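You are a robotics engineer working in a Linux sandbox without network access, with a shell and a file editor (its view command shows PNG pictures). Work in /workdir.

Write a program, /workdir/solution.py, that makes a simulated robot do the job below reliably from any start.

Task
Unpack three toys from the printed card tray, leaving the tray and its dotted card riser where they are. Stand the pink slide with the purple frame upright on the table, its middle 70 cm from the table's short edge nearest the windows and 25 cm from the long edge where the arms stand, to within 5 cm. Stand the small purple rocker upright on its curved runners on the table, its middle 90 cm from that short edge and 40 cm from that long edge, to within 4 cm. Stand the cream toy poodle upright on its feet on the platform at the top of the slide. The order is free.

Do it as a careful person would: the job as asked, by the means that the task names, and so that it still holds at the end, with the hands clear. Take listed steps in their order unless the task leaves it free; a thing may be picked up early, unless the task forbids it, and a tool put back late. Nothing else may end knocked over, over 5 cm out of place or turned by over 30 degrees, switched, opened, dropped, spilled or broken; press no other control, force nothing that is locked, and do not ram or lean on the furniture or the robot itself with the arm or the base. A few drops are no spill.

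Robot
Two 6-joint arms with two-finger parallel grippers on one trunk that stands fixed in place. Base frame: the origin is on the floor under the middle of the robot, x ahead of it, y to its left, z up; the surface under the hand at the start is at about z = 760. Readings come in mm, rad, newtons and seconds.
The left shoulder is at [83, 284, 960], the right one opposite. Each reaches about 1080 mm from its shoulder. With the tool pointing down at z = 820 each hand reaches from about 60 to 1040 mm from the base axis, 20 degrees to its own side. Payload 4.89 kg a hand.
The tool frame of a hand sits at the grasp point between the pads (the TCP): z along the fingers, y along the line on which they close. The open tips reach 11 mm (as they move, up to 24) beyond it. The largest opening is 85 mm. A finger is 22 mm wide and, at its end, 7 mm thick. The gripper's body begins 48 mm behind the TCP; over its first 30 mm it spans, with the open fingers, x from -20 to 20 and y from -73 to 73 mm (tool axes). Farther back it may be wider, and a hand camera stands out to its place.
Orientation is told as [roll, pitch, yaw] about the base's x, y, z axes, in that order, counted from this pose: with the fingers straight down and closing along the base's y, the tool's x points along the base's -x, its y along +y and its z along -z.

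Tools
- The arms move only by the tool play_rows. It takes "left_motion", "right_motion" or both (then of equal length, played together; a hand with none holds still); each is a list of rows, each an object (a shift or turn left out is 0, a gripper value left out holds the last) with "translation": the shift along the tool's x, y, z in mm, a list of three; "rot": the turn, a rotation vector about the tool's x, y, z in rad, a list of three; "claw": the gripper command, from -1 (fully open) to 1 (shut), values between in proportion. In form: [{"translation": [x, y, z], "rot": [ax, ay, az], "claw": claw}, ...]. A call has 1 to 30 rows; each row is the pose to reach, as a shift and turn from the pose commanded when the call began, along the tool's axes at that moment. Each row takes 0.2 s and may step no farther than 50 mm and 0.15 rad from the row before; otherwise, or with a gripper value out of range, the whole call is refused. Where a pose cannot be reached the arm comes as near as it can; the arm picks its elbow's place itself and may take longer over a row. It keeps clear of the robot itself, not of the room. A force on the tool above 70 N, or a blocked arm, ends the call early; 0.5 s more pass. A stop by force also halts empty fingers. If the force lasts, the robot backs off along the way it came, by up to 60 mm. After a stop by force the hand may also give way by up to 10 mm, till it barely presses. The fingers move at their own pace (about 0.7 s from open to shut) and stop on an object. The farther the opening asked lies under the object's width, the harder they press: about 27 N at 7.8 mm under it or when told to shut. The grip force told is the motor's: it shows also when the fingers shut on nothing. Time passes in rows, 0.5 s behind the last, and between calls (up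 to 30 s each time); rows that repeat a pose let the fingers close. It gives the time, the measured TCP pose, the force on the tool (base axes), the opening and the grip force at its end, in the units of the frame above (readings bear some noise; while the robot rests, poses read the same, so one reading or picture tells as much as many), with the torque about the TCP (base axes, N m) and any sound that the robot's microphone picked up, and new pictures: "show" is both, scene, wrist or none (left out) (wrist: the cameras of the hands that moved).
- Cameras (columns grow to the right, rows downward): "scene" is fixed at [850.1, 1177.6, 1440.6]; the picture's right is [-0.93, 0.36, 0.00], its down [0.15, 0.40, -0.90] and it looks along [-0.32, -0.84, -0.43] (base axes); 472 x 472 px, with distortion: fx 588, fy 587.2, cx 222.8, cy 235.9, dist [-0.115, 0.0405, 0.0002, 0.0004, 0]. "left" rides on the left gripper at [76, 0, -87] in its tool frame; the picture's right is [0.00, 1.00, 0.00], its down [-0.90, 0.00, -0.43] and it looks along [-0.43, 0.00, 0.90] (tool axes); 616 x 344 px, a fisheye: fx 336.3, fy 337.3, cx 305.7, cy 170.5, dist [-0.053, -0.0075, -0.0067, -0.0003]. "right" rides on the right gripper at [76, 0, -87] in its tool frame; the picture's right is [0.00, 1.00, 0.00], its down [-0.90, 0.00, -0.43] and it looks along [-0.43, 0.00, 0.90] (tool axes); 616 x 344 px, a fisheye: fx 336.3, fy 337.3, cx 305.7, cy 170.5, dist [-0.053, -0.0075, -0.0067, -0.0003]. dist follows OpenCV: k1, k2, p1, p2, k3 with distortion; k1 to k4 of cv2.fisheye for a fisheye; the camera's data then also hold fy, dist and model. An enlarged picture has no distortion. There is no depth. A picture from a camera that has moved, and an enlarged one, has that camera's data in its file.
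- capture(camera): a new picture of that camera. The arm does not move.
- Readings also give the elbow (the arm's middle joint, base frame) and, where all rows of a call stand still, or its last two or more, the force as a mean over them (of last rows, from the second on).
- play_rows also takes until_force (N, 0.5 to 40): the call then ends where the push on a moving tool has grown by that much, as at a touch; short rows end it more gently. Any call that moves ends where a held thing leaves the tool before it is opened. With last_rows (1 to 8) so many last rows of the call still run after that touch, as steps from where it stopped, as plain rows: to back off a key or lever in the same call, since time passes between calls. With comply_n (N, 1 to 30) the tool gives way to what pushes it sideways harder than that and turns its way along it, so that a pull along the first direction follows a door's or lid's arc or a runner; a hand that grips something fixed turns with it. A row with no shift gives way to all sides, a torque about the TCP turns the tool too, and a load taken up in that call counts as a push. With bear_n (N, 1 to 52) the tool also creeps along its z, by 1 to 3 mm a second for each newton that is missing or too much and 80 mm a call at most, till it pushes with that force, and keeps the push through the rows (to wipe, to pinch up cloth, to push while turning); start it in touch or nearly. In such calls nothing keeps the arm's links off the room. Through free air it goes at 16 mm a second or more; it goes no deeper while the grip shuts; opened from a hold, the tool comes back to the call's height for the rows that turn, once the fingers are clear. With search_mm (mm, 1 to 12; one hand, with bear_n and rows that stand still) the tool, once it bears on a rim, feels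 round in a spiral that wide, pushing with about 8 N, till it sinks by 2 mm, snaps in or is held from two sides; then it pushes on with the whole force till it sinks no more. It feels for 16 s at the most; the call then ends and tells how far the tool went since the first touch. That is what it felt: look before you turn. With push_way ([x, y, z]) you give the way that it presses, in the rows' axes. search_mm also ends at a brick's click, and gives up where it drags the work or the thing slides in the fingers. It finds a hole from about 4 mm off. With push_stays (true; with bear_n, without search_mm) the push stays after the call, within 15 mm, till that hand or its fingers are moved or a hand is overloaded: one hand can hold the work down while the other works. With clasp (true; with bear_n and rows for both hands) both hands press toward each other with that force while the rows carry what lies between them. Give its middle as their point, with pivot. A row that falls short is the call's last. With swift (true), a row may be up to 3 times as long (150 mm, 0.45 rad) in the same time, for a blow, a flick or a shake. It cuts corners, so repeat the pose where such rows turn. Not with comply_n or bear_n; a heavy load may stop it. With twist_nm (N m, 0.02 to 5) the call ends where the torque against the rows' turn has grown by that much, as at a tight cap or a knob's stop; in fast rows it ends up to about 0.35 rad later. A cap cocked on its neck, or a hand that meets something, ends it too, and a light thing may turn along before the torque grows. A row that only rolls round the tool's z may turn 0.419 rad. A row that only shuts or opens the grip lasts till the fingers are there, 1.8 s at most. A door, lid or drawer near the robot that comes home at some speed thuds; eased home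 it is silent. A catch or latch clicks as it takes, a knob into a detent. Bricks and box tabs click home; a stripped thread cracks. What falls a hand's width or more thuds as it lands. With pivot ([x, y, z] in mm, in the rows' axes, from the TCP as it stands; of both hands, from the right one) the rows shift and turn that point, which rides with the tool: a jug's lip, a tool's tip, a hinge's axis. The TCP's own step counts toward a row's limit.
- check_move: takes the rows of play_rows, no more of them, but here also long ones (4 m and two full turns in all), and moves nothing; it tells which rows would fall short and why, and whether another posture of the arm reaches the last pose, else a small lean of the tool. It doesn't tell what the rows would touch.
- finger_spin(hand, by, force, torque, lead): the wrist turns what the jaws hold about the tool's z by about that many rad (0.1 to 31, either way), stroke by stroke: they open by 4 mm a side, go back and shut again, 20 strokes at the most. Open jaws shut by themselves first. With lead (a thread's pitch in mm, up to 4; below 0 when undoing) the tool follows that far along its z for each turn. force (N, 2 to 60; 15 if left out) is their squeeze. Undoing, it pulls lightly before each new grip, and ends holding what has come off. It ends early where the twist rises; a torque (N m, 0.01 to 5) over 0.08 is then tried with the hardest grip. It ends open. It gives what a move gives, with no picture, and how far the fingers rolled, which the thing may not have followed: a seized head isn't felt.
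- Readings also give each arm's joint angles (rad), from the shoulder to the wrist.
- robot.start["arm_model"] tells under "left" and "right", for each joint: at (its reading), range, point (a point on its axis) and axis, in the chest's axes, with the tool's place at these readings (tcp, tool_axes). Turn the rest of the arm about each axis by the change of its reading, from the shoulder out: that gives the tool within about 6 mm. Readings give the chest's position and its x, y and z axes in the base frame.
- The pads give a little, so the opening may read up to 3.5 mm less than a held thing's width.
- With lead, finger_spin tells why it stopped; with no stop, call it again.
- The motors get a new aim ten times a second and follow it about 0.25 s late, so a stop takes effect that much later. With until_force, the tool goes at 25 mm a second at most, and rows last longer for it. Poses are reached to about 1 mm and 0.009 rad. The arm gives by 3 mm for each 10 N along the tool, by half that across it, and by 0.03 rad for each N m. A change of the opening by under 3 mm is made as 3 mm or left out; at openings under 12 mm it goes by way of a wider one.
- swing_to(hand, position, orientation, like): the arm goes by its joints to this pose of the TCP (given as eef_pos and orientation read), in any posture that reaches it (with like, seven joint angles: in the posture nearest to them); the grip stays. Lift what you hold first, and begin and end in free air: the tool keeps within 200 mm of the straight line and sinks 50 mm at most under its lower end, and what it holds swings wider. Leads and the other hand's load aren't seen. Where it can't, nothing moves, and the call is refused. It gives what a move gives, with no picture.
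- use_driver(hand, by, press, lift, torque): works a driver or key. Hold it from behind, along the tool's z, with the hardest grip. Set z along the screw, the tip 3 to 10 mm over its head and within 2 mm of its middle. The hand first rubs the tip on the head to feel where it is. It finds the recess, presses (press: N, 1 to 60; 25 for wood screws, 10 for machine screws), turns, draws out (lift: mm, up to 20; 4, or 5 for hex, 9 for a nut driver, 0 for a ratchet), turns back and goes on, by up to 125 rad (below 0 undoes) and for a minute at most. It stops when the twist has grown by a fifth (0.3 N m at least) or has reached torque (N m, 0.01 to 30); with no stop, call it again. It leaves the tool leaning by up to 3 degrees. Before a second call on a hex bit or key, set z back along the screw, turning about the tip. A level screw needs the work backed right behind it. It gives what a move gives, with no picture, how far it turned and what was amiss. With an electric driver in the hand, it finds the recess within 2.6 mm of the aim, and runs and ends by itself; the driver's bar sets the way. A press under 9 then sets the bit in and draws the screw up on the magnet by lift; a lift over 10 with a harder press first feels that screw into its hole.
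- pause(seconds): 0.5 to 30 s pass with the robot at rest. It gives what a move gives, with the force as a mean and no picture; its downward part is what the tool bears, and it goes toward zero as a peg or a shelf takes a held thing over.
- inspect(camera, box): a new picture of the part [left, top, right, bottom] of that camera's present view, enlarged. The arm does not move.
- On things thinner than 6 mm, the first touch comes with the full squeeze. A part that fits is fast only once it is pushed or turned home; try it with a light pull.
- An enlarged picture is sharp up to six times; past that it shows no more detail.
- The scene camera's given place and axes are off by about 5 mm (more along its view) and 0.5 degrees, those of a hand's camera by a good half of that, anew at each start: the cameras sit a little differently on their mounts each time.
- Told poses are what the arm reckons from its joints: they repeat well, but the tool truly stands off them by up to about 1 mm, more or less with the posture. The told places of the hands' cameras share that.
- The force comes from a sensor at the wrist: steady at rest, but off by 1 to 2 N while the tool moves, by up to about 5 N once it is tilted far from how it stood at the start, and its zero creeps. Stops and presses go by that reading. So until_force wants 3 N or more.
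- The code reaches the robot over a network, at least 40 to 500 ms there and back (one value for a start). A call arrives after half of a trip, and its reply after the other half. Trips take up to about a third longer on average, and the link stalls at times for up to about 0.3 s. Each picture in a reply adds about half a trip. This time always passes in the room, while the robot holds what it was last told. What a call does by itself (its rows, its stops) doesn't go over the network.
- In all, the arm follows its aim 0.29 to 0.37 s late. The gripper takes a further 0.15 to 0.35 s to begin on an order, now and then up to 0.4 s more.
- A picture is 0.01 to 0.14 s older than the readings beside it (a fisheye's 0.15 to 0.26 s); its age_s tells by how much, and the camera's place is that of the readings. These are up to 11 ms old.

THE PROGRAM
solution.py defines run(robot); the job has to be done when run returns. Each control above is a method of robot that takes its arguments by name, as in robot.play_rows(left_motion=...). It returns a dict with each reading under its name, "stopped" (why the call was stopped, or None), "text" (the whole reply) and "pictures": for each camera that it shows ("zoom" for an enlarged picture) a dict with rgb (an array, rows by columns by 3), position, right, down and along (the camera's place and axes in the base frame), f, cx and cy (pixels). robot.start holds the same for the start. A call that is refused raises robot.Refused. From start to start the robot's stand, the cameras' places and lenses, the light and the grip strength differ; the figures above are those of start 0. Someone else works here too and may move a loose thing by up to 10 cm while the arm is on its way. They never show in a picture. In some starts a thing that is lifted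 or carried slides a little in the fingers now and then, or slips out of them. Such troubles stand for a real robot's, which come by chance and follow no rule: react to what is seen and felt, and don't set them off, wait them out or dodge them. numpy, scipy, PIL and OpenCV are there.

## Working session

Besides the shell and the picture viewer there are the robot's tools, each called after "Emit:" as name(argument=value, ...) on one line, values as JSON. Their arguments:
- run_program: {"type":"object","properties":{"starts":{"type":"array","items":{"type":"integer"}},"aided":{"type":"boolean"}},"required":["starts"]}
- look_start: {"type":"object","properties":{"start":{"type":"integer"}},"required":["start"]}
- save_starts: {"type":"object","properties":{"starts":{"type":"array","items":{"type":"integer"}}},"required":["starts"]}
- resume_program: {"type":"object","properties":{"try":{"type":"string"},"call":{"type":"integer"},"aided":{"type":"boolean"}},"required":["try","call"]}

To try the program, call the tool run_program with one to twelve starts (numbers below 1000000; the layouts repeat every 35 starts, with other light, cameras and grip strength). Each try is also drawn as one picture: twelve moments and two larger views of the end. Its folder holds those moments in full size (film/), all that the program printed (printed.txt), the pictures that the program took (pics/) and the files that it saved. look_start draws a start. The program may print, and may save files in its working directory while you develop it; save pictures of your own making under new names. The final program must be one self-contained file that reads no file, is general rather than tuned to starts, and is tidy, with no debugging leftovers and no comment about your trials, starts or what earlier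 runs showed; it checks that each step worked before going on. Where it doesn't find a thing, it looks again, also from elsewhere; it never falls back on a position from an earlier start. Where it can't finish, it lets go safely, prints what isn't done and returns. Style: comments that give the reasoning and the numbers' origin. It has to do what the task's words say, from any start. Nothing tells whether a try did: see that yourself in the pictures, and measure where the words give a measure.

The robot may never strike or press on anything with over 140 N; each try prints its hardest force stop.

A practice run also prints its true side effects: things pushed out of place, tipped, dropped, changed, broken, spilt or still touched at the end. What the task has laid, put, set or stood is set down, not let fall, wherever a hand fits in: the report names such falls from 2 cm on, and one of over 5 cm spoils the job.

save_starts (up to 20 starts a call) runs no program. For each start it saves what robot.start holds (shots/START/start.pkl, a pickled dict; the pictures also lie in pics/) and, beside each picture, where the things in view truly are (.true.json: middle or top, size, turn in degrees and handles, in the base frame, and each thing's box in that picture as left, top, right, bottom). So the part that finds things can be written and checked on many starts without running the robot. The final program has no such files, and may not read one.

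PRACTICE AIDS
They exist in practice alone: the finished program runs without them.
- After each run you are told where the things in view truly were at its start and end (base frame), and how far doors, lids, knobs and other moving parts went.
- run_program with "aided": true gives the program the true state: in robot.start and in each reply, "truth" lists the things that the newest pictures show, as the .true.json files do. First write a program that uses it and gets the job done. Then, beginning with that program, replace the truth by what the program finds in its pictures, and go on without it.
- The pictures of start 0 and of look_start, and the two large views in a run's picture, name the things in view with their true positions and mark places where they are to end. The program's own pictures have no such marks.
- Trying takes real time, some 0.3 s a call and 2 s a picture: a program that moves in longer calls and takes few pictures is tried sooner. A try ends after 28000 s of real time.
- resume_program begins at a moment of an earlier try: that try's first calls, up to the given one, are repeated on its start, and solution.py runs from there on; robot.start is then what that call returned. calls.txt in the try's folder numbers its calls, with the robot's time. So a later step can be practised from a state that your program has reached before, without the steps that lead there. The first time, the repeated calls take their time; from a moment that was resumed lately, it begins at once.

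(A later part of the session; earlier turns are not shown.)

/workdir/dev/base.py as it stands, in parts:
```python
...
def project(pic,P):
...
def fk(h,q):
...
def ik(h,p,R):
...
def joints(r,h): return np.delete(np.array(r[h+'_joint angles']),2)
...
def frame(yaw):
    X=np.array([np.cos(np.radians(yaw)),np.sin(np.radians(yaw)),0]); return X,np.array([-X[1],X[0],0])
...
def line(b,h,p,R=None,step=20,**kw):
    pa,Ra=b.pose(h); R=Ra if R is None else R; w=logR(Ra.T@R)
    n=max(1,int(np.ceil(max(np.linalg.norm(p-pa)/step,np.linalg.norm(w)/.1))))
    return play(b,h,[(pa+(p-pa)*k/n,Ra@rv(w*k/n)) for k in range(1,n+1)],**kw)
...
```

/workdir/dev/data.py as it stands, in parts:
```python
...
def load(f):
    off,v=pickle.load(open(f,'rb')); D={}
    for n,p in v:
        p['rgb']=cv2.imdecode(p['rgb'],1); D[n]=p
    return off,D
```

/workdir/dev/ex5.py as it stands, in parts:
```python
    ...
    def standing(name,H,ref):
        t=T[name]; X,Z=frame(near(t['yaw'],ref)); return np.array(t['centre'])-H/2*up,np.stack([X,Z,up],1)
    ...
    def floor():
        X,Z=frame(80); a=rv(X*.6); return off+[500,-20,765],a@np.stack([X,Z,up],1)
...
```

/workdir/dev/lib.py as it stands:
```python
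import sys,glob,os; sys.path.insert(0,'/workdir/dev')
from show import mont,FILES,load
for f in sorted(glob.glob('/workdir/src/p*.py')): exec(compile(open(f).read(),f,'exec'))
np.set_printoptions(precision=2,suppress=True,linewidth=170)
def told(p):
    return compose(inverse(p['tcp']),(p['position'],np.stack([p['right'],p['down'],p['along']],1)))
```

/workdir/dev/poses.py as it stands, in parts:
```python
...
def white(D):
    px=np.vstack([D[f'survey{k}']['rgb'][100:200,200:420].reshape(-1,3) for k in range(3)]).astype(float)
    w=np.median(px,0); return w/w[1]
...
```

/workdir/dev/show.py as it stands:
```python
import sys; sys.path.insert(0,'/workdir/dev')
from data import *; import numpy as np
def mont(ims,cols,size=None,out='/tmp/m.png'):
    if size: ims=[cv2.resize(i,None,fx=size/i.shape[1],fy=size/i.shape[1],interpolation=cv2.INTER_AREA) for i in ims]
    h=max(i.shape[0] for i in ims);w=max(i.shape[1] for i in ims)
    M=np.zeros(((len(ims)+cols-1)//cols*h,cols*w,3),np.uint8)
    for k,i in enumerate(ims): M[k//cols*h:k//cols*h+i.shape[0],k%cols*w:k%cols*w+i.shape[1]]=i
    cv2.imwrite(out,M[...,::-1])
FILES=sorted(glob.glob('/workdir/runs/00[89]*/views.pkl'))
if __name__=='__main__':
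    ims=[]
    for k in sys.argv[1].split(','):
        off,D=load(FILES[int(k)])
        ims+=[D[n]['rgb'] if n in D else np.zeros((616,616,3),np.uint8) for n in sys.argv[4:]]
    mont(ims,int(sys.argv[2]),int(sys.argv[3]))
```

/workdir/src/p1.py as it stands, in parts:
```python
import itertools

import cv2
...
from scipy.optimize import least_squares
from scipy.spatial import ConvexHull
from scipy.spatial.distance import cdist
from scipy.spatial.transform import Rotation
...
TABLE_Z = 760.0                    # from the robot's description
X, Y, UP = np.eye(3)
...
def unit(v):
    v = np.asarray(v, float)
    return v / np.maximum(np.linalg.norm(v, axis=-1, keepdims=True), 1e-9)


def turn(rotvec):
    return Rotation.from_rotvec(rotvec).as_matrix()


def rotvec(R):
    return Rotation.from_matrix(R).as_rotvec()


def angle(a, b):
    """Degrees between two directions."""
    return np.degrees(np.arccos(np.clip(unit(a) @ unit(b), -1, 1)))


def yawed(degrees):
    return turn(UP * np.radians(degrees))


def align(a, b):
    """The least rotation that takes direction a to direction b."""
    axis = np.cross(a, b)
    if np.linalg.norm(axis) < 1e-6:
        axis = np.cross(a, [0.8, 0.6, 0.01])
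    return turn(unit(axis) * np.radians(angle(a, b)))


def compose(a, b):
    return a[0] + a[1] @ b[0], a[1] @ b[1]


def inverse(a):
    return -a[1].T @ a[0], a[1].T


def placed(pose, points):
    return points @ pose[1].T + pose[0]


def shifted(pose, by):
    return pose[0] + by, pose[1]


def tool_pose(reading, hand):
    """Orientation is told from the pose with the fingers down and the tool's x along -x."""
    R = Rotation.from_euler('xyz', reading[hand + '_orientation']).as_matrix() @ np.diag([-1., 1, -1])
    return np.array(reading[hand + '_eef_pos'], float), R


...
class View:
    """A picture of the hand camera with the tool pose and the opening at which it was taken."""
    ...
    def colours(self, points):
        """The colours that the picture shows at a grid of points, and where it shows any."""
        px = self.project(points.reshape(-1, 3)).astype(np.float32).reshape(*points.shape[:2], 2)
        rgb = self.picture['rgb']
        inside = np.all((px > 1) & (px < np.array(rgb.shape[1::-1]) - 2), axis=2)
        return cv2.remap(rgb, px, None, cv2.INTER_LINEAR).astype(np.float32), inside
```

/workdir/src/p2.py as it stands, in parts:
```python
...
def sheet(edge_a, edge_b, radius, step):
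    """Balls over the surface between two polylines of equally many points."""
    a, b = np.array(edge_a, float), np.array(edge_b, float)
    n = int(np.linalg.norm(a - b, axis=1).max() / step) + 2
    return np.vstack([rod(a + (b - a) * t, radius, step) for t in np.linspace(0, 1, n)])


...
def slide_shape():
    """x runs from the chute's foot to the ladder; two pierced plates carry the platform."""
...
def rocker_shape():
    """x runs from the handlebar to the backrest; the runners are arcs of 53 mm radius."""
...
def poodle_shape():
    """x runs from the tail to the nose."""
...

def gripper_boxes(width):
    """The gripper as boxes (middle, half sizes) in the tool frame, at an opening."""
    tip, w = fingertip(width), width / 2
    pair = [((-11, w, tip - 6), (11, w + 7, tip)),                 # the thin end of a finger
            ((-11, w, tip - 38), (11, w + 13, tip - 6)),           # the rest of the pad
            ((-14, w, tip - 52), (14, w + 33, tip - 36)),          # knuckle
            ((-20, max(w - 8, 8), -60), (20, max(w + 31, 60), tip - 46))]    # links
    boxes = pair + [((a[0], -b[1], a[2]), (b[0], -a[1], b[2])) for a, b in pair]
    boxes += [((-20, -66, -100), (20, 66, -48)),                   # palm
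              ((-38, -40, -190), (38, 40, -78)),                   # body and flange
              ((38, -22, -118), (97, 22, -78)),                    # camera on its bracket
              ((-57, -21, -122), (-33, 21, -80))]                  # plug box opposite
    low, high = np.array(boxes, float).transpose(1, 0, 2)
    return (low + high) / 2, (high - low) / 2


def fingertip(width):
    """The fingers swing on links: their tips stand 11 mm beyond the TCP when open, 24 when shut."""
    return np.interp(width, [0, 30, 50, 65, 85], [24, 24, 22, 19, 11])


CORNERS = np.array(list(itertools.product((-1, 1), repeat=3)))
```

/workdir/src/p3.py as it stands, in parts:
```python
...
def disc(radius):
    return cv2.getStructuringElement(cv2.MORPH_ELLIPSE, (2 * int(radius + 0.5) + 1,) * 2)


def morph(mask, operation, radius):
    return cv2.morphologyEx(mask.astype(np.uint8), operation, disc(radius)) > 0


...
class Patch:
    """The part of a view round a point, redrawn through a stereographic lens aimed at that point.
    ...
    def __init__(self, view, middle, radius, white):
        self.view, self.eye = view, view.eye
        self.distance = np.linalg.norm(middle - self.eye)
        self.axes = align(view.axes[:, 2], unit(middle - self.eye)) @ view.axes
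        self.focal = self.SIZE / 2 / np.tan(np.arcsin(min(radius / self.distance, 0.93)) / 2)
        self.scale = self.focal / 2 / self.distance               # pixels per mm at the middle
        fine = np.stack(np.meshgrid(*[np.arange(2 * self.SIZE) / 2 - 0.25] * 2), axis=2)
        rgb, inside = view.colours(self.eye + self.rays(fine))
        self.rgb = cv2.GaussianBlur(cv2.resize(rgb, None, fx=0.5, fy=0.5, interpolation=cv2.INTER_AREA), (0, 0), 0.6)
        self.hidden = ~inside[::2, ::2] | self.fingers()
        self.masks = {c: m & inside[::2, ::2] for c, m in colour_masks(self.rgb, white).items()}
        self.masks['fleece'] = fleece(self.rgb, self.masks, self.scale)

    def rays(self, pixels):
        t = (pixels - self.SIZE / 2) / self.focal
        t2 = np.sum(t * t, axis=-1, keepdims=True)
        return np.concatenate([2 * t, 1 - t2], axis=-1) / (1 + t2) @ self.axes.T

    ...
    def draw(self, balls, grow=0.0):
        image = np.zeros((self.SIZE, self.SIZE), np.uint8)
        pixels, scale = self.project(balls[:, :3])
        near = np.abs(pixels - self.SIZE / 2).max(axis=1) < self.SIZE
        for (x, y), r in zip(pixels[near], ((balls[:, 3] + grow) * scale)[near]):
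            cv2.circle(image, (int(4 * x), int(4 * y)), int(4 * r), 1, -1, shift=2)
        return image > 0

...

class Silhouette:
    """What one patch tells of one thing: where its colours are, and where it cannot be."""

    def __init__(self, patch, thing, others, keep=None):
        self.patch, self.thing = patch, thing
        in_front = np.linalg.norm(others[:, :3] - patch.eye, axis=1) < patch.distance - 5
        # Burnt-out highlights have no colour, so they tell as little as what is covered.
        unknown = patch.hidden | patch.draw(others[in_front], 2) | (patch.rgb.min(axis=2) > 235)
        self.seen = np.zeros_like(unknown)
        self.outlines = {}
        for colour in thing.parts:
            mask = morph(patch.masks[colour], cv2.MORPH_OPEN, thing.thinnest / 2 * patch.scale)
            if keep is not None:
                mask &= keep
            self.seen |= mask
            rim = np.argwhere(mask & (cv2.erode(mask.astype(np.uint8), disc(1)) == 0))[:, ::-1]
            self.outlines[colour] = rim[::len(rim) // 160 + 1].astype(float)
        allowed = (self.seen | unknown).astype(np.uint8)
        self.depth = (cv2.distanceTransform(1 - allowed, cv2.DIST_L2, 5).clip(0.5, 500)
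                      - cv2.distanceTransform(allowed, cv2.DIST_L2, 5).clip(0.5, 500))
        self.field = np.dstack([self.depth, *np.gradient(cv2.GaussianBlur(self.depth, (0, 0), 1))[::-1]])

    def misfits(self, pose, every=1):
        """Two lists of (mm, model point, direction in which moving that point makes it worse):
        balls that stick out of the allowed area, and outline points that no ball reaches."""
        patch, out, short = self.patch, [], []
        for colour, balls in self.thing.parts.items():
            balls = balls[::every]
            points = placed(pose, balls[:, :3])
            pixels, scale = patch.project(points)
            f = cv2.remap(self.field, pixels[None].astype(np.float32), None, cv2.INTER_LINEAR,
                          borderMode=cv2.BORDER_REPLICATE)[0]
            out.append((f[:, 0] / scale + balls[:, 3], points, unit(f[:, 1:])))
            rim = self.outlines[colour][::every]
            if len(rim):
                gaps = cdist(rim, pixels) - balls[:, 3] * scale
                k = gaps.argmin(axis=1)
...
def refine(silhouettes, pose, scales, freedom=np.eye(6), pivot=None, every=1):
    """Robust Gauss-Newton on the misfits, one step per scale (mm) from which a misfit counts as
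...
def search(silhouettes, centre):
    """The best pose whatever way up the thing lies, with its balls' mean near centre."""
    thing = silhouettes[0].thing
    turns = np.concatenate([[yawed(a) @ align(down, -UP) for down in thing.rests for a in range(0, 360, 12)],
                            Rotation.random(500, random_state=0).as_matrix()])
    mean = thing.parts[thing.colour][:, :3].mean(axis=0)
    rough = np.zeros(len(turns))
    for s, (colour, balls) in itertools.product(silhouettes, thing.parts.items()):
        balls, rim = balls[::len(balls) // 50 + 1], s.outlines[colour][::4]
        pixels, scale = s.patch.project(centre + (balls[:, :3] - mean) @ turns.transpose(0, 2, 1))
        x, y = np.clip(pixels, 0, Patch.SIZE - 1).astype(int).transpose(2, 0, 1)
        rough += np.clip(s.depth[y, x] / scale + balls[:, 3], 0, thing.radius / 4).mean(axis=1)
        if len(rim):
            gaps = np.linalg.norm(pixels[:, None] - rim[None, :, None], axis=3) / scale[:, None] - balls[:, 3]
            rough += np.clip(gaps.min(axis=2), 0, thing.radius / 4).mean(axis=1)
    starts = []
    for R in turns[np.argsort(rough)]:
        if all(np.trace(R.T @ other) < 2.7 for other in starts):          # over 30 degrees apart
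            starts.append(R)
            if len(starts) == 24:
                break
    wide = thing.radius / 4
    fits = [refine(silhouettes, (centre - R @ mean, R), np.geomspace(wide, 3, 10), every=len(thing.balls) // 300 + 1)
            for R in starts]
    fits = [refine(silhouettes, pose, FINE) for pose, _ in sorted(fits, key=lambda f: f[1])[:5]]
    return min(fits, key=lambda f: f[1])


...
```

```bash
cd /workdir
python3 - <<'E'
s=open('src/p2.py').read()
s=s.replace('''

def gripper_boxes''','''

def tray_shape():
    """The green of the print: lawn round a sandpit, a tree's crown, and grass up the side wall.
    x runs along the tray, y from the low front flap to the back wall, z = 0 is the table."""
    lawn = sheet([(-203, -131, 2), (223, -131, 2)], [(-203, 12, 2), (223, 12, 2)], 6, 10)
    lawn = lawn[np.hypot((lawn[:, 0] - 155) / 70, (lawn[:, 1] + 50) / 32) > 1]
    crown = sheet([(-8, 74, 2), (106, 74, 2)], [(20, 130, 2), (80, 130, 2)], 6, 10)
    wall = sheet([(-210, -125, 6), (-210, 10, 6)], [(-226, -102, 68), (-217, 10, 74)], 6, 10)
    return {'green': np.vstack([lawn, crown, wall])}


def tray_walls():
    """The back wall, the side wall that leans out, and the hinged flaps in front and at the end."""
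    return np.vstack([sheet([(-212, 137, 3), (232, 137, 3)], [(-212, 137, 95), (232, 137, 95)], 2, 4),
                      sheet([(-210, -137, 3), (-210, 137, 3)], [(-231, -107, 76), (-212, 137, 95)], 2, 4),
                      sheet([(-212, -138, 3), (255, -138, 3)], [(-220, -144, 19), (255, -144, 19)], 2, 4),
                      sheet([(230, -135, 3), (230, 145, 3)], [(290, -135, 70), (290, 145, 95)], 2, 4)])


def slab(half_x, half_y, top):
    """Balls that make a flat top in a relief."""
    return sheet([(4 - half_x, 4 - half_y, top - 4), (half_x - 4, 4 - half_y, top - 4)],
                 [(4 - half_x, half_y - 4, top - 4), (half_x - 4, half_y - 4, top - 4)], 4, 5)


def gripper_boxes''')
s+='''

@functools.lru_cache
def gripper_points(width):
    """Points over the gripper's surface, close enough that no wall of the relief fits between."""
    points = []
    for middle, half in zip(*gripper_boxes(width)):
        grid = np.stack(np.meshgrid(*(np.linspace(-1, 1, int(h / 3.5) + 2) for h in half)), axis=-1).reshape(-1, 3)
        points.append(middle + half * grid[np.abs(grid).max(axis=1) == 1])
    return np.vstack(points)
'''
open('src/p2.py','w').write(s)
s=open('src/p1.py').read().replace("import itertools\n","import functools\nimport itertools\nfrom collections import namedtuple\n").replace("from scipy.spatial import ConvexHull\n","")
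open('src/p1.py','w').write(s)
E
cat > src/p25.py <<'E'


class Thing:
    """A shape in its colours, the most telling colour first; thinnest is its finest detail."""

    def __init__(self, name, parts, thinnest):
        self.name, self.parts, self.thinnest = name, parts, thinnest
        self.colour = next(iter(parts))
        self.balls = np.vstack(list(parts.values()))
        centres, radii = self.balls[:, :3], self.balls[:, 3:]
        self.middle = ((centres - radii).min(axis=0) + (centres + radii).max(axis=0)) / 2
        self.radius = (np.linalg.norm(centres - self.middle, axis=1) + radii[:, 0]).max()

    def at(self, pose):
        return moved(pose, self.balls)


def moved(pose, balls):
    return np.c_[placed(pose, balls[:, :3]), balls[:, 3]]


# Where a toy can be pinched: the point between the pads, the line on which they close, the width
# there, the opening to come with, how far past the point the tips may go (best first), the
# directions the fingers best point in, and a cost for how little the hold is to be trusted.
Site = namedtuple('Site', 'point closing width opening depths best cost')
Grasp = namedtuple('Grasp', 'cost tool site')                      # tool: its pose in the toy's frame


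class Toy(Thing):
    """rests: each stable way to lie, as (the toy's direction that points down, how many moves it
    takes from there to the goal).  One grip can tip a toy by about 100 degrees at most, for the
    camera on one side of the hand and the plug box on the other must stay off the table."""

    def __init__(self, name, parts, thinnest, rests, sites, headroom):
        super().__init__(name, parts, thinnest)
        self.rests = [(unit(down), moves) for down, moves in rests]
        self.sites, self.headroom = sites, headroom

    @functools.cached_property
    def grasps(self):
        """Every way round each site in which the open fingers come in without touching the toy."""
        found = []
        for site, degrees in itertools.product(self.sites, range(0, 360, 10)):
            z = turn(site.closing * np.radians(degrees)) @ np.roll(site.closing, 1)
            off_best = min(angle(z, best) for best in site.best)
            for (k, depth), y in itertools.product(enumerate(site.depths), (site.closing, -site.closing)):
                tool = (site.point + z * (depth - fingertip(site.width)), np.stack([np.cross(y, z), y, z], axis=1))
                if off_best < 65 and all(self.gap(shifted(tool, -z * back), site.opening) > 1 for back in (0, 15, 30)):
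                    found.append(Grasp(site.cost + 0.4 * k + off_best / 40, tool, site))
        return sorted(found, key=lambda grasp: grasp.cost)

    def gap(self, tool, width):
        """The least distance between the toy and the gripper, whose pose is given in the toy's frame."""
        middles, halves = gripper_boxes(width)
        outside = np.abs(placed(inverse(tool), self.balls[:, :3])[:, None] - middles) - halves
        return (np.linalg.norm(np.maximum(outside, 0), axis=2) - self.balls[:, 3:]).min()

    def resting(self, down, yaw, place):
        """The pose on the table with the middle over place."""
        R = yawed(yaw) @ align(down, -UP)
        origin = place - R @ self.middle
        origin[2] = TABLE_Z - (self.balls[:, :3] @ R[2] - self.balls[:, 3]).min()
        return origin, R


SIDES = (-1, 1)
SLIDE = Toy('slide', slide_shape(), 3,
            rests=[(-UP, 1), (Y, 1), (-Y, 1), ((1, 0, 0.05), 1), ((-0.65, 0, 0.76), 2)],
            # Across the waist of one plate, under the chute: close to the centre of mass, and with
            # the fingers 30 degrees off the plate's normal it serves both lying and standing.
            sites=[Site(np.array([64, 27.5 * s, 58]), X, 65, 82, (21,), [(0, -0.87 * s, -0.5)], 0) for s in SIDES]
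            + [Site(np.array(point), Y, 63, 82, (12, 2), [-UP, UP, X, -X], cost)
               for point, cost in (((50, 0, 112), 1.5), ((50, 0, 70), 2), ((50, 0, 20), 2.5))],
            headroom=40)
ROCKER = Toy('rocker', rocker_shape(), 1.5,
             rests=[(-UP, 1), (Y, 1), (-Y, 1), (UP, 2), ((0.78, 0, 0.62), 2), ((-0.78, 0, 0.62), 2)],
             # Seat against runners; handlebar against backrest; side against side; a runner's two ends.
             sites=[Site(np.array([0, 0, 13.3]), UP, 25.3, 40, (12, 7), [Y, -Y], 0),
                    Site(np.array([0, 0, 34.5]), X, 42.4, 60, (9, 4), [(0, 0.77 * s, -0.64) for s in SIDES], 0.3),
                    Site(np.array([0, 0, 19]), Y, 35, 52, (10, 3), [-UP, UP, X, -X], 0.5)]
             + [Site(np.array([0, 15.3 * s, 16]), X, 76, 85, (8,), [(0, -0.7 * s, -0.7), (0, 0.7 * s, -0.7)], 2)
                for s in SIDES],
             headroom=15)
POODLE = Toy('poodle', poodle_shape(), 3,
             rests=[(-UP, 1), ((-0.19, 0.98, 0.1), 2), ((-0.19, -0.98, 0.1), 2), ((-0.4, 0, 0.9), 3)],
             # Nose against tail is the one hold that fits between the slide's plates; else the
             # flanks, or rump against hind feet.
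             sites=[Site(np.array([0, 0, 27]), X, 46, 62, (16, 11, 6), [-UP, Y, -Y], 0),
                    Site(np.array([-5, 0, 20]), Y, 21, 40, (10, 4), [-UP, UP, X, -X], 1),
                    Site(np.array([-11, 0, 15.5]), UP, 31, 50, (6,), [Y, -Y, X], 2)],
             headroom=15)
PLATFORM = np.array([60.5, 0, 87])                                 # the middle of its top, in the slide's frame
TRAY = Thing('tray', tray_shape(), 4)
RISER = Thing('riser', {'dotted': slab(67.5, 42.5, 32) + [0, 0, 4, 0]}, 4)
E
cat > src/p4.py <<'E'


def correct_mount(views, mount):
    """The camera sits some 3 mm and 0.3 degrees off its told place on the hand.  Move it so that
    rays to the same detail of the tray's print meet, and meet on the tray's floor."""
    sift, found = cv2.SIFT_create(1500, contrastThreshold=0.01), []
    for view in views:
        c = view.picture
        keys, marks = sift.detectAndCompute(cv2.cvtColor(c['rgb'], cv2.COLOR_RGB2GRAY), None)
        if len(keys) > 20:
            pixels = np.array([k.pt for k in keys]) - 0.25                     # SIFT's own offset
            found.append((view, unit(np.c_[(pixels - [c['cx'], c['cy']]) / c['f'], np.ones(len(keys))]), marks))
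    pairs = []
    for (va, ra, ma), (vb, rb, mb) in itertools.combinations(found, 2):
        good = [a for a, b in cv2.BFMatcher().knnMatch(ma, mb, k=2) if a.distance < 0.75 * b.distance]
        pairs.append((va, ra[[m.queryIdx for m in good]], vb, rb[[m.trainIdx for m in good]]))

    def corrected(x):                                              # turns count as mm at 330 mm
        return mount[0] + x[:3], mount[1] @ turn(x[3:] / 330)

    def meetings(x):
        gaps, heights = [[]], [[]]
        for va, ra, vb, rb in pairs:
            (ea, Ra), (eb, Rb) = compose(va.tool, corrected(x)), compose(vb.tool, corrected(x))
            a, b = ra @ Ra.T, rb @ Rb.T
            n = np.cross(a, b)
            gaps.append(unit(n) @ (eb - ea))
            heights.append(ea[2] + a[:, 2] * np.sum(np.cross(eb - ea, b) * n, axis=1) / np.sum(n * n, axis=1))
        return np.concatenate(gaps), np.concatenate(heights) - TABLE_Z - 2     # the card is 2 mm thick

    def residuals(x, scale):
        gaps, heights = meetings(x)
        r = np.r_[gaps[sound] / scale, heights[sound] / scale / 5]
        return np.r_[0.4 * np.sign(r) * np.sqrt(np.log1p(r * r)), x[:3] / 2, x[3:] / 1.5]

    x = np.zeros(6)
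    gaps, heights = meetings(x)
    sound = (np.abs(gaps) < 10) & (heights > -20) & (heights < 110)
    if sound.sum() < 40:
        return mount
    for scale in (3, 1, 0.4):
        x = least_squares(residuals, x, args=(scale,)).x
    return corrected(x)


def table_edge(views, start, across, span, length, skews):
    """The strongest straight step in brightness that all views put at the same place at the
    table's height; lines on the floor shift from view to view.  Returns a point on it and its
    normal, or None where no line stands out."""
    lines, offsets = [], np.arange(*span, 2.0)
    for skew in skews:
        normal = yawed(skew) @ across
        grid = (start + offsets[:, None, None] * normal
                + np.linspace(-length / 2, length / 2, 60)[:, None] * np.cross(UP, normal))
        steps = []
        for view in views:
            rgb, inside = view.colours(grid)
            shade = np.log(rgb.sum(axis=2) + 20)
            step = np.abs(shade[3:] - shade[:-3]) * (inside[3:] & inside[:-3])
            steps.append(np.percentile(step, [30, 50, 70], axis=1).mean(axis=0))
        score, at = np.exp(np.log(np.array(steps) + 0.003).mean(axis=0)), offsets[:-3] + 3
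        k = score.argmax()
        lines.append((score[k], score[np.abs(at - at[k]) > 25].max(), start + at[k] * normal, normal))
    best, runner_up, point, normal = max(lines, key=lambda line: line[0])
    return (point, normal) if best > 1.6 * runner_up else None
E
python3 - <<'E'
s=open('/workdir/src/p3.py').read()
s=s.replace("""        self.masks['fleece'] =""","""        self.masks['dotted'] = morph(self.masks['red'], cv2.MORPH_CLOSE, 4 * self.scale)
        self.masks['fleece'] =""")
a=s.index("class Silhouette"); b=s.index("        allowed = (")
s=s[:a]+'''class Silhouette:
    """What one patch tells of one thing: where its colours are, and where it cannot be."""

    def __init__(self, patch, thing, others=np.zeros((0, 4)), expected=None):
        """others: balls of known things that may cover it; expected: its balls, if roughly known."""
        self.patch, self.thing = patch, thing
        in_front = np.linalg.norm(others[:, :3] - patch.eye, axis=1) < patch.distance - 5
        covered = patch.draw(others[in_front], 2)
        # Burnt-out highlights have no colour, so they tell as little as what is covered.
        unknown = patch.hidden | covered | (patch.rgb.min(axis=2) > 235)
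        if not isinstance(thing, Toy):                             # toys lie on the tray and the riser
            unknown |= morph(patch.masks['purple'] | patch.masks['pink'] & ~patch.masks['dotted']
                             | patch.masks['fleece'] & (thing is RISER), cv2.MORPH_DILATE, 2)
        masks = {c: morph(patch.masks[c], cv2.MORPH_OPEN, thing.thinnest / 2 * patch.scale) & ~covered
                 for c in thing.parts}
        self.seen = np.any(list(masks.values()), axis=0)
        # Only blobs at the expected place, or else the large one near the middle, are this thing.
        _, labels, stats, middles = cv2.connectedComponentsWithStats(
            morph(self.seen, cv2.MORPH_DILATE, 2 * patch.scale).astype(np.uint8))
        weight = np.bincount(labels[masks[thing.colour]], minlength=len(stats)) * np.exp(
            -np.sum((middles / Patch.SIZE - 0.5) ** 2, axis=1) / 0.06)
        own = np.isin(labels, weight.argmax() if expected is None else labels[patch.draw(expected) & self.seen])
        main = np.argwhere(own & masks[thing.colour])[:, ::-1]
        self.ray = patch.rays(main.mean(axis=0)) if len(main) > 30 else None
        self.outlines = {}
        for colour, mask in masks.items():
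            rim = np.argwhere(own & mask & ~morph(mask, cv2.MORPH_ERODE, 1))[:, ::-1]
            self.outlines[colour] = rim[::len(rim) // 160 + 1].astype(float)
'''+s[b:]
s=s.replace("for down in thing.rests for a","for down, _ in thing.rests for a")
open('/workdir/src/p3.py','w').write(s)
E
cd dev && cat > t_tray.py <<'E'
from lib import *
from poses import white
import time
def cal(D):
    m=told(D['tray0']); return correct_mount([View(D[n],D[n]['tcp'],85,m) for n in ['tray0','tray1','tray2','tray3']],m)
def overlay(s,pose):
    p=s.patch; im=np.clip(p.rgb,0,255).astype(np.uint8)
    for m,c in ((s.seen,(0,255,0)),(p.hidden,(0,0,255)),(p.draw(s.thing.at(pose)),(255,255,0))):
        cs,_=cv2.findContours(m.astype(np.uint8),cv2.RETR_LIST,cv2.CHAIN_APPROX_NONE); cv2.drawContours(im,cs,-1,c,1)
    return im
LEVEL=np.eye(6)[:,[0,1,5]]
def flat(th,views,c,w):
    S=[Silhouette(Patch(v,c,th.radius*1.3,w),th) for v in views]; mean=th.balls[:,:3].mean(0)*[1,1,0]
    c=np.array([c[0],c[1],760.])
    fits=[refine(S,(c-yawed(a)@mean,yawed(a)),np.geomspace(th.radius/4,6,14),LEVEL,every=3) for a in range(0,360,30)]
    fits.sort(key=lambda f:f[1]); return S,refine(S,fits[0][0],[6]*4+[4]*6,LEVEL),[round(f[1],2) for f in fits[:5]]
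if __name__=='__main__':
  for t in (SLIDE,ROCKER,POODLE): t0=time.time(); print(t.name,len(t.grasps),[sum(g.site is s for g in t.grasps) for s in t.sites],round(time.time()-t0,1))
  ims=[]
  for f in FILES:
    off,D=load(f); m=cal(D); w=white(D); o=f[18:25]
    for th,nm,c in ((TRAY,'printed card tray',[430,230,762]),(RISER,'dotted card riser',[265,145,792])):
        S,(T,cost),al=flat(th,[View(D[n],D[n]['tcp'],85,m) for n in ('survey3','tray1')],off+c,w)
        t=D['tray0']['truth'][nm]; o+=f" {th.name} {(T[0]-t['centre'])[:2]} {np.degrees(np.arctan2(T[1][1,0],T[1][0,0])):.1f} c{cost:.2f} {np.array(al[:4])}"
        ims+=[overlay(s,T) for s in S]
    print(o)
  mont(ims[4:12],4,400)
E
python3 t_tray.py
```

```text
slide 222 [20, 20, 83, 35, 64] 0.5
rocker 336 [24, 84, 144, 42, 42] 0.1
poodle 392 [186, 144, 62] 0.1
start2/ tray [ 0.37 -1.41] 72.3 c0.10 [0.11 0.16 0.27 0.3 ] riser [ 0.72 -0.98] -107.8 c0.00 [0.05 0.05 0.05 0.06]
start11 tray [ 2.37 -3.18] 72.2 c0.26 [0.36 0.43 0.48 0.49] riser [-0.33 -1.56] 72.4 c0.01 [0.09 0.09 0.09 0.09]
start13 tray [ 6.88 17.84] 72.6 c0.39 [0.43 0.46 0.55 0.56] riser [-1.   -1.38] 72.0 c0.01 [0.08 0.08 0.08 0.09]
start2/ tray [ 8.7  18.71] 72.6 c0.36 [0.45 0.46 0.52 0.57] riser [-0.93 -1.04] -108.0 c0.01 [0.1 0.1 0.1 0.1]
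start4/ tray [0.54 0.92] 72.3 c0.27 [0.39 0.42 0.58 0.62] riser [-0.39 -0.92] -108.0 c0.01 [0.09 0.09 0.1  0.1 ]
start5/ tray [4.83 5.76] 71.8 c0.28 [0.37 0.37 0.47 0.53] riser [ 0.59 -0.29] -108.4 c0.00 [0.08 0.08 0.09 0.09]
start7/ tray [ 6.95 18.6 ] 73.0 c0.36 [0.45 0.45 0.52 0.52] riser [-0.32 -1.35] -107.9 c0.01 [0.08 0.08 0.08 0.08]
```

View /tmp/m.png

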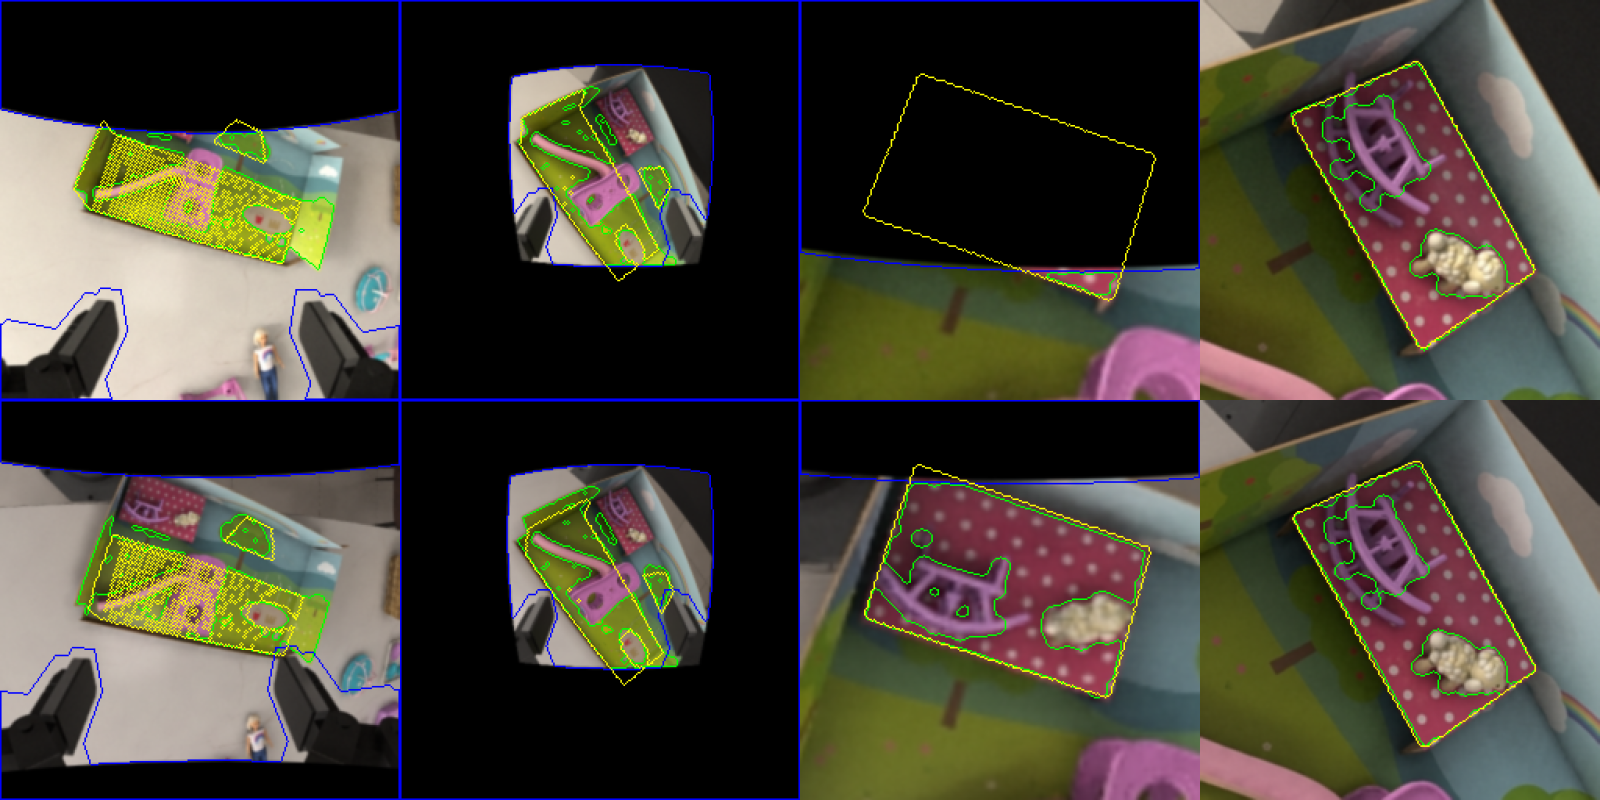

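```bash
cd /workdir && python3 - <<'E'
s=open('src/p2.py').read()
s=s.replace("""[(-210, -125, 6), (-210, 10, 6)], [(-226, -102, 68), (-217, 10, 74)], 6, 10)
    return {'green': np.vstack([lawn, crown, wall])}""","""[(-210, -125, 6), (-210, 12, 6)], [(-227, -102, 70), (-218, 40, 80)], 6, 10)
    flap = sheet([(233, -110, 6), (233, 12, 6)], [(281, -125, 56), (281, 12, 56)], 6, 10)
    return {'green': np.vstack([lawn, crown, wall, flap])}""").replace("and grass up the side wall.","and grass up both ends.")
open('src/p2.py','w').write(s)
E
cd dev && python3 t_tray.py | cut -c1-70; cd ..
cat > src/p5.py <<'E'


# ---------------------------------------------------------------- the arm

class Stuck(Exception):
    """The job cannot go on."""


# The right arm as read off robot.start["arm_model"]: its foot, upper arm, forearm, the sideways
# offset of the wrist, the link between the wrist's joints, and from the wrist to the TCP.
FOOT, UPPER, FORE, OFFSET, LINK, HAND = np.array([60., -420, 960]), 425, 392.2, 134, 100, 242
LOW = np.array([-2.96, -1.65, 0.25, -1.15, 0.35, -3.05]) + 0.06     # joint ranges, less the stretched
HIGH = np.array([2.96, 1.95, 2.86, 4.76, 2.79, 3.05]) - 0.06        # elbow and the folded wrist


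def joints_for(pose):
    """The joint angles with the elbow up, or None if the pose is out of reach."""
    p, R = pose
    z = R[:, 2]
    wrist = p - HAND * z - FOOT
    if np.hypot(*wrist[:2]) < OFFSET + 100:
        return None
    q0 = np.arctan2(wrist[1], wrist[0]) - np.arcsin(OFFSET / np.hypot(*wrist[:2]))
    out, side = np.array([np.cos(q0), np.sin(q0), 0]), np.array([-np.sin(q0), np.cos(q0), 0])
    link = unit(np.cross(z, side))
    a, b = (wrist - LINK * link) @ out, wrist[2] - LINK * link[2]
    bend = (a * a + b * b - UPPER ** 2 - FORE ** 2) / (2 * UPPER * FORE)
    if abs(bend) > 1:
        return None
    q2 = np.arccos(bend)
    q1 = np.arctan2(a, b) - np.arctan2(FORE * np.sin(q2), UPPER + FORE * bend)
    q3 = q1 + q2 + np.pi - (np.arctan2(link @ out, link[2]) + np.pi / 2) % (2 * np.pi)
    n = np.cross(side, link)
    q = np.array([q0, q1, q2, q3, np.pi / 2 - np.arctan2(np.cross(n, z) @ link, n @ z),
                  np.arctan2(np.cross(R[:, 0], link) @ z, -link @ R[:, 0])])
    return q if np.all((LOW < q) & (q < HIGH)) else None


def arm_at(q):
    """The tool's axes at these joint angles, and the middles of the arm's three lowest joints."""
    out, side = np.array([np.cos(q[0]), np.sin(q[0]), 0]), np.array([-np.sin(q[0]), np.cos(q[0]), 0])
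    upper, fore, link = (np.sin(a) * out + np.cos(a) * UP for a in (q[1], q[1] + q[2], q[1] + q[2] - q[3] + np.pi / 2))
    z = turn(link * (np.pi / 2 - q[4])) @ np.cross(side, link)
    x = turn(z * q[5]) @ -link
    forearm_end = FOOT + UPPER * upper + FORE * fore
    return np.stack([x, np.cross(z, x), z], axis=1), forearm_end + np.array(
        [0 * side, OFFSET * side, OFFSET * side + LINK * link])


def steps(poses, stride):
    """Rows from the first pose through the others, none longer than stride or 0.11 rad."""
    rows = []
    for (pa, Ra), (pb, Rb) in zip(poses, poses[1:]):
        w = rotvec(Ra.T @ Rb)
        n = int(max(np.linalg.norm(pb - pa) / stride, np.linalg.norm(w) / 0.11)) + 1
        rows += [(pa + (pb - pa) * k / n, Ra @ turn(w * k / n)) for k in range(1, n + 1)]
    return rows


def upright_tool(position, yaw):
    """Fingers down; with yaw 0 the camera is on the robot's side of the hand."""
    return np.array(position, float), yawed(yaw) @ np.diag([-1., 1, -1])


class Arm:
    def __init__(self, robot, hand):
        self.robot, self.hand, self.reading = robot, hand, robot.start
        picture = robot.start['pictures'][hand]
        self.lens = {key: value for key, value in picture.items() if key != 'rgb'}
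        self.mount = compose(inverse(self.pose), (
            np.array(picture['position']), np.stack([picture[k] for k in ('right', 'down', 'along')], axis=1)))

    @property
    def pose(self):
        return tool_pose(self.reading, self.hand)

    @property
    def width(self):
        return self.reading[self.hand + '_width']

    def rows(self, poses, **extra):
        here = inverse(self.pose)
        return [{'translation': p.tolist(), 'rot': rotvec(R).tolist(), **extra}
                for p, R in (compose(here, pose) for pose in poses)]

    def follow(self, poses, stride=42, opening=None, **guard):
        """Go through the poses; False if the arm was stopped or fell short."""
        path = steps([self.pose, *poses], stride)
        claw = {} if opening is None else {'claw': 1 - 2 * opening / 85}
        for k in range(0, len(path), 25):                          # 25 rows turn by less than half a turn
            part = path[k:k + 25]
            # The repeated last row lets the arm settle, so that reading and picture agree.
            self.reading = self.robot.play_rows(**{self.hand + '_motion': self.rows(part + part[-1:], **claw)}, **guard)
            if self.reading['stopped'] or np.linalg.norm(self.pose[0] - part[-1][0]) > 5:
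                return False
        return True

    def grip(self, opening):
        self.reading = self.robot.play_rows(**{self.hand + '_motion': [{'claw': 1 - 2 * opening / 85}]})

    def may_go(self, poses):
        """Ask the robot, which also knows its own body and the other arm."""
        rows = self.rows(poses[::len(poses) // 25 + 1] + poses[-1:])
        try:
            return 'fall short' not in self.robot.check_move(**{self.hand + '_motion': rows})['text']
        except self.robot.Refused:
            return False

    def view(self, target=None, radius=None):
        """The whole fisheye picture, or an enlarged one of a ball round target."""
        if target is None:
            picture = self.robot.capture(camera=self.hand)['pictures'][self.hand]
        else:
            whole = View(self.lens, self.pose, self.width, self.mount)
            half = np.clip(radius / np.linalg.norm(target - whole.eye) * self.lens['f'], 30, 170)
            middle = np.clip(whole.project(target[None])[0], half, np.array([615, 343]) - half)
            box = [int(c) for c in (*(middle - half), *(middle + half))]
            picture = self.robot.inspect(camera=self.hand, box=box)['pictures']['zoom']
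        return View(picture, self.pose, self.width, self.mount)


# ---------------------------------------------------------------- keeping clear

class Relief:
    """The height of what stands on the table, in 2 mm cells, as it is and widened by margins."""
    CORNER, CELLS = np.array([0, -1250]), (650, 1050)

    def __init__(self, balls):
        height = np.full(self.CELLS, TABLE_Z, np.float32)
        for x, y, z, r in balls[np.argsort(balls[:, 2] + balls[:, 3])]:
            row, column = (np.array([x, y]) - self.CORNER) * 2                 # in quarter cells
            cv2.circle(height, (int(column), int(row)), int(2 * r), float(z + r), -1, shift=2)
        self.maps = {0: height}

    def height(self, points, margin=0):
        if margin not in self.maps:
            self.maps[margin] = cv2.dilate(self.maps[0], disc(margin / 2))
        row, column = np.clip((points[:, :2] - self.CORNER) / 2 + 0.5, 0, np.array(self.CELLS) - 1).astype(int).T
        return self.maps[margin][row, column]

    def room(self, points, margin=0):
        """How far the points could all sink before one of them touches."""
        return (points[:, 2] - self.height(points, margin)).min()

    def room_for_balls(self, balls, margin=0):
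        return self.room(balls[:, :3] - balls[:, 3:] * UP, margin)

    def room_for_arm(self, pose, widths, margin):
        """The same for the gripper at these openings and the wrist; -inf if out of reach."""
        q = joints_for(pose)
        if q is None:
            return -np.inf
        wrist = (arm_at(q)[1][:, None] + CORNERS * [45, 45, 70]).reshape(-1, 3)
        return min(self.room(wrist, 14), *(self.room(placed(pose, gripper_points(round(w))), margin) for w in widths))


def route(relief, start, goal, width, headroom, load=None, via=()):
    """Poses from start to goal that follow the relief with some headroom, straight up at the start
    and straight down at the end; None if there are none.  load: balls in the tool's frame.
    The hand turns as it would on a straight way of the joints, which none of them overruns."""
    qa, qb = joints_for(start), joints_for(goal)
    if qb is None:
        return None
    corners = np.array([start[0], *via, goal[0]])
    way = np.r_[0, np.cumsum(np.linalg.norm(np.diff(corners[:, :2], axis=0), axis=1) + 1e-6)]
    swing = 3 if qa is None else np.abs(qb - qa).max()
    shares = np.linspace(0, 1, int(max(way[-1] / 12, swing / 0.06)) + 2)
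    # With a way round, the hand turns only on the last leg, out in the open.
    late = way[-2] / way[-1] if len(via) else 0
    if late:
        shares = np.r_[np.linspace(0, late, int(way[-2] / 12) + 2)[:-1], late + (1 - late) * shares]
    poses, least = [], []
    for share in shares:
        t = max(share - late, 0) / (1 - late)
        R = start[1] @ turn(rotvec(start[1].T @ goal[1]) * t) if qa is None else arm_at(qa + (qb - qa) * t)[0]
        p = np.array([np.interp(share * way[-1], way, c) for c in corners.T])
        # Things stand close together where a way begins and ends, so the margin grows from there.
        ends = min(np.linalg.norm(p - q[:3]) + 100 * np.linalg.norm(rotvec(R.T @ S)) for q, S in (start, goal))
        margin = 2 if ends < 15 else 6 if ends < 35 else 14
        room = relief.room(placed((p, R), gripper_points(round(width))), margin) - 10
        if load is not None:
            room = min(room, relief.room_for_balls(moved((p, R), load), margin + 2))
        poses.append((p, R))
        least.append(p[2] + max(headroom - room, 0))
    # Each sample also lifts its neighbours, so that the corners that the arm cuts stay clear.
    k = np.arange(len(poses))
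    heights = (np.array(least) - 10 * np.maximum(np.abs(k[:, None] - k) - 1, 0)).max(axis=1)
    poses = [(np.r_[p[:2], z], R) for (p, R), z in zip(poses, heights)]
    if any(relief.room_for_arm(pose, [width], 2) < 0 for pose in poses[len(poses) // 2 * (qa is None):]):
        return None
    return thinned(poses) + [goal]


def thinned(poses):
    """Every pose would make a row of its own; drop those that lie on the way between their neighbours."""
    kept = [poses[0]]
    for pose, following in zip(poses[1:], poses[2:]):
        a, b = pose[0] - kept[-1][0], following[0] - kept[-1][0]
        if (np.linalg.norm(b) > 40 or np.linalg.norm(np.cross(a, unit(b))) > 2
                or np.linalg.norm(rotvec(kept[-1][1].T @ following[1])) > 0.11):
            kept.append(pose)
    return kept + [poses[-1]]
E
cat > dev/t_ik.py <<'E'
from lib import *
import base
rng=np.random.default_rng(0); n=0;e=0
for _ in range(500):
    q=rng.uniform([-.5,0,.5,0,.6,-3],[1.3,1.2,2.3,3,2.5,3]); p,R=base.fk('right',q); r=joints_for((p,R))
    if r is not None: n+=1; e=max(e,np.abs(arm_at(r)[0]-R).max(),np.abs(arm_at(r)[1][2]+HAND*R[:,2]-p).max(), np.abs(r-base.ik('right',p,R)).max())
print(n,e,len(gripper_points(60)))
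E
cd dev; python3 t_ik.py
```

```text
slide 222 [20, 20, 83, 35, 64] 0.6
rocker 336 [24, 84, 144, 42, 42] 0.1
poodle 392 [186, 144, 62] 0.1
start2/ tray [1.57 1.9 ] 71.6 c0.08 [0.16 0.17 0.29 0.34] riser [ 0.72
start11 tray [ 0.86 -4.87] 72.7 c0.22 [0.35 0.37 0.57 0.62] riser [-0.
start13 tray [1.65 1.02] 72.0 c0.23 [0.36 0.37 0.46 0.53] riser [-1.  
start2/ tray [1.39 0.63] 72.3 c0.23 [0.39 0.41 0.5  0.54] riser [-0.93
start4/ tray [0.79 2.6 ] 72.8 c0.20 [0.33 0.34 0.53 0.57] riser [-0.39
start5/ tray [3.32 2.97] 72.7 c0.18 [0.34 0.36 0.57 0.58] riser [ 0.59
start7/ tray [0.4  3.98] 72.1 c0.22 [0.38 0.39 0.45 0.61] riser [-0.32
497 4.547473508864641e-13 3038
```

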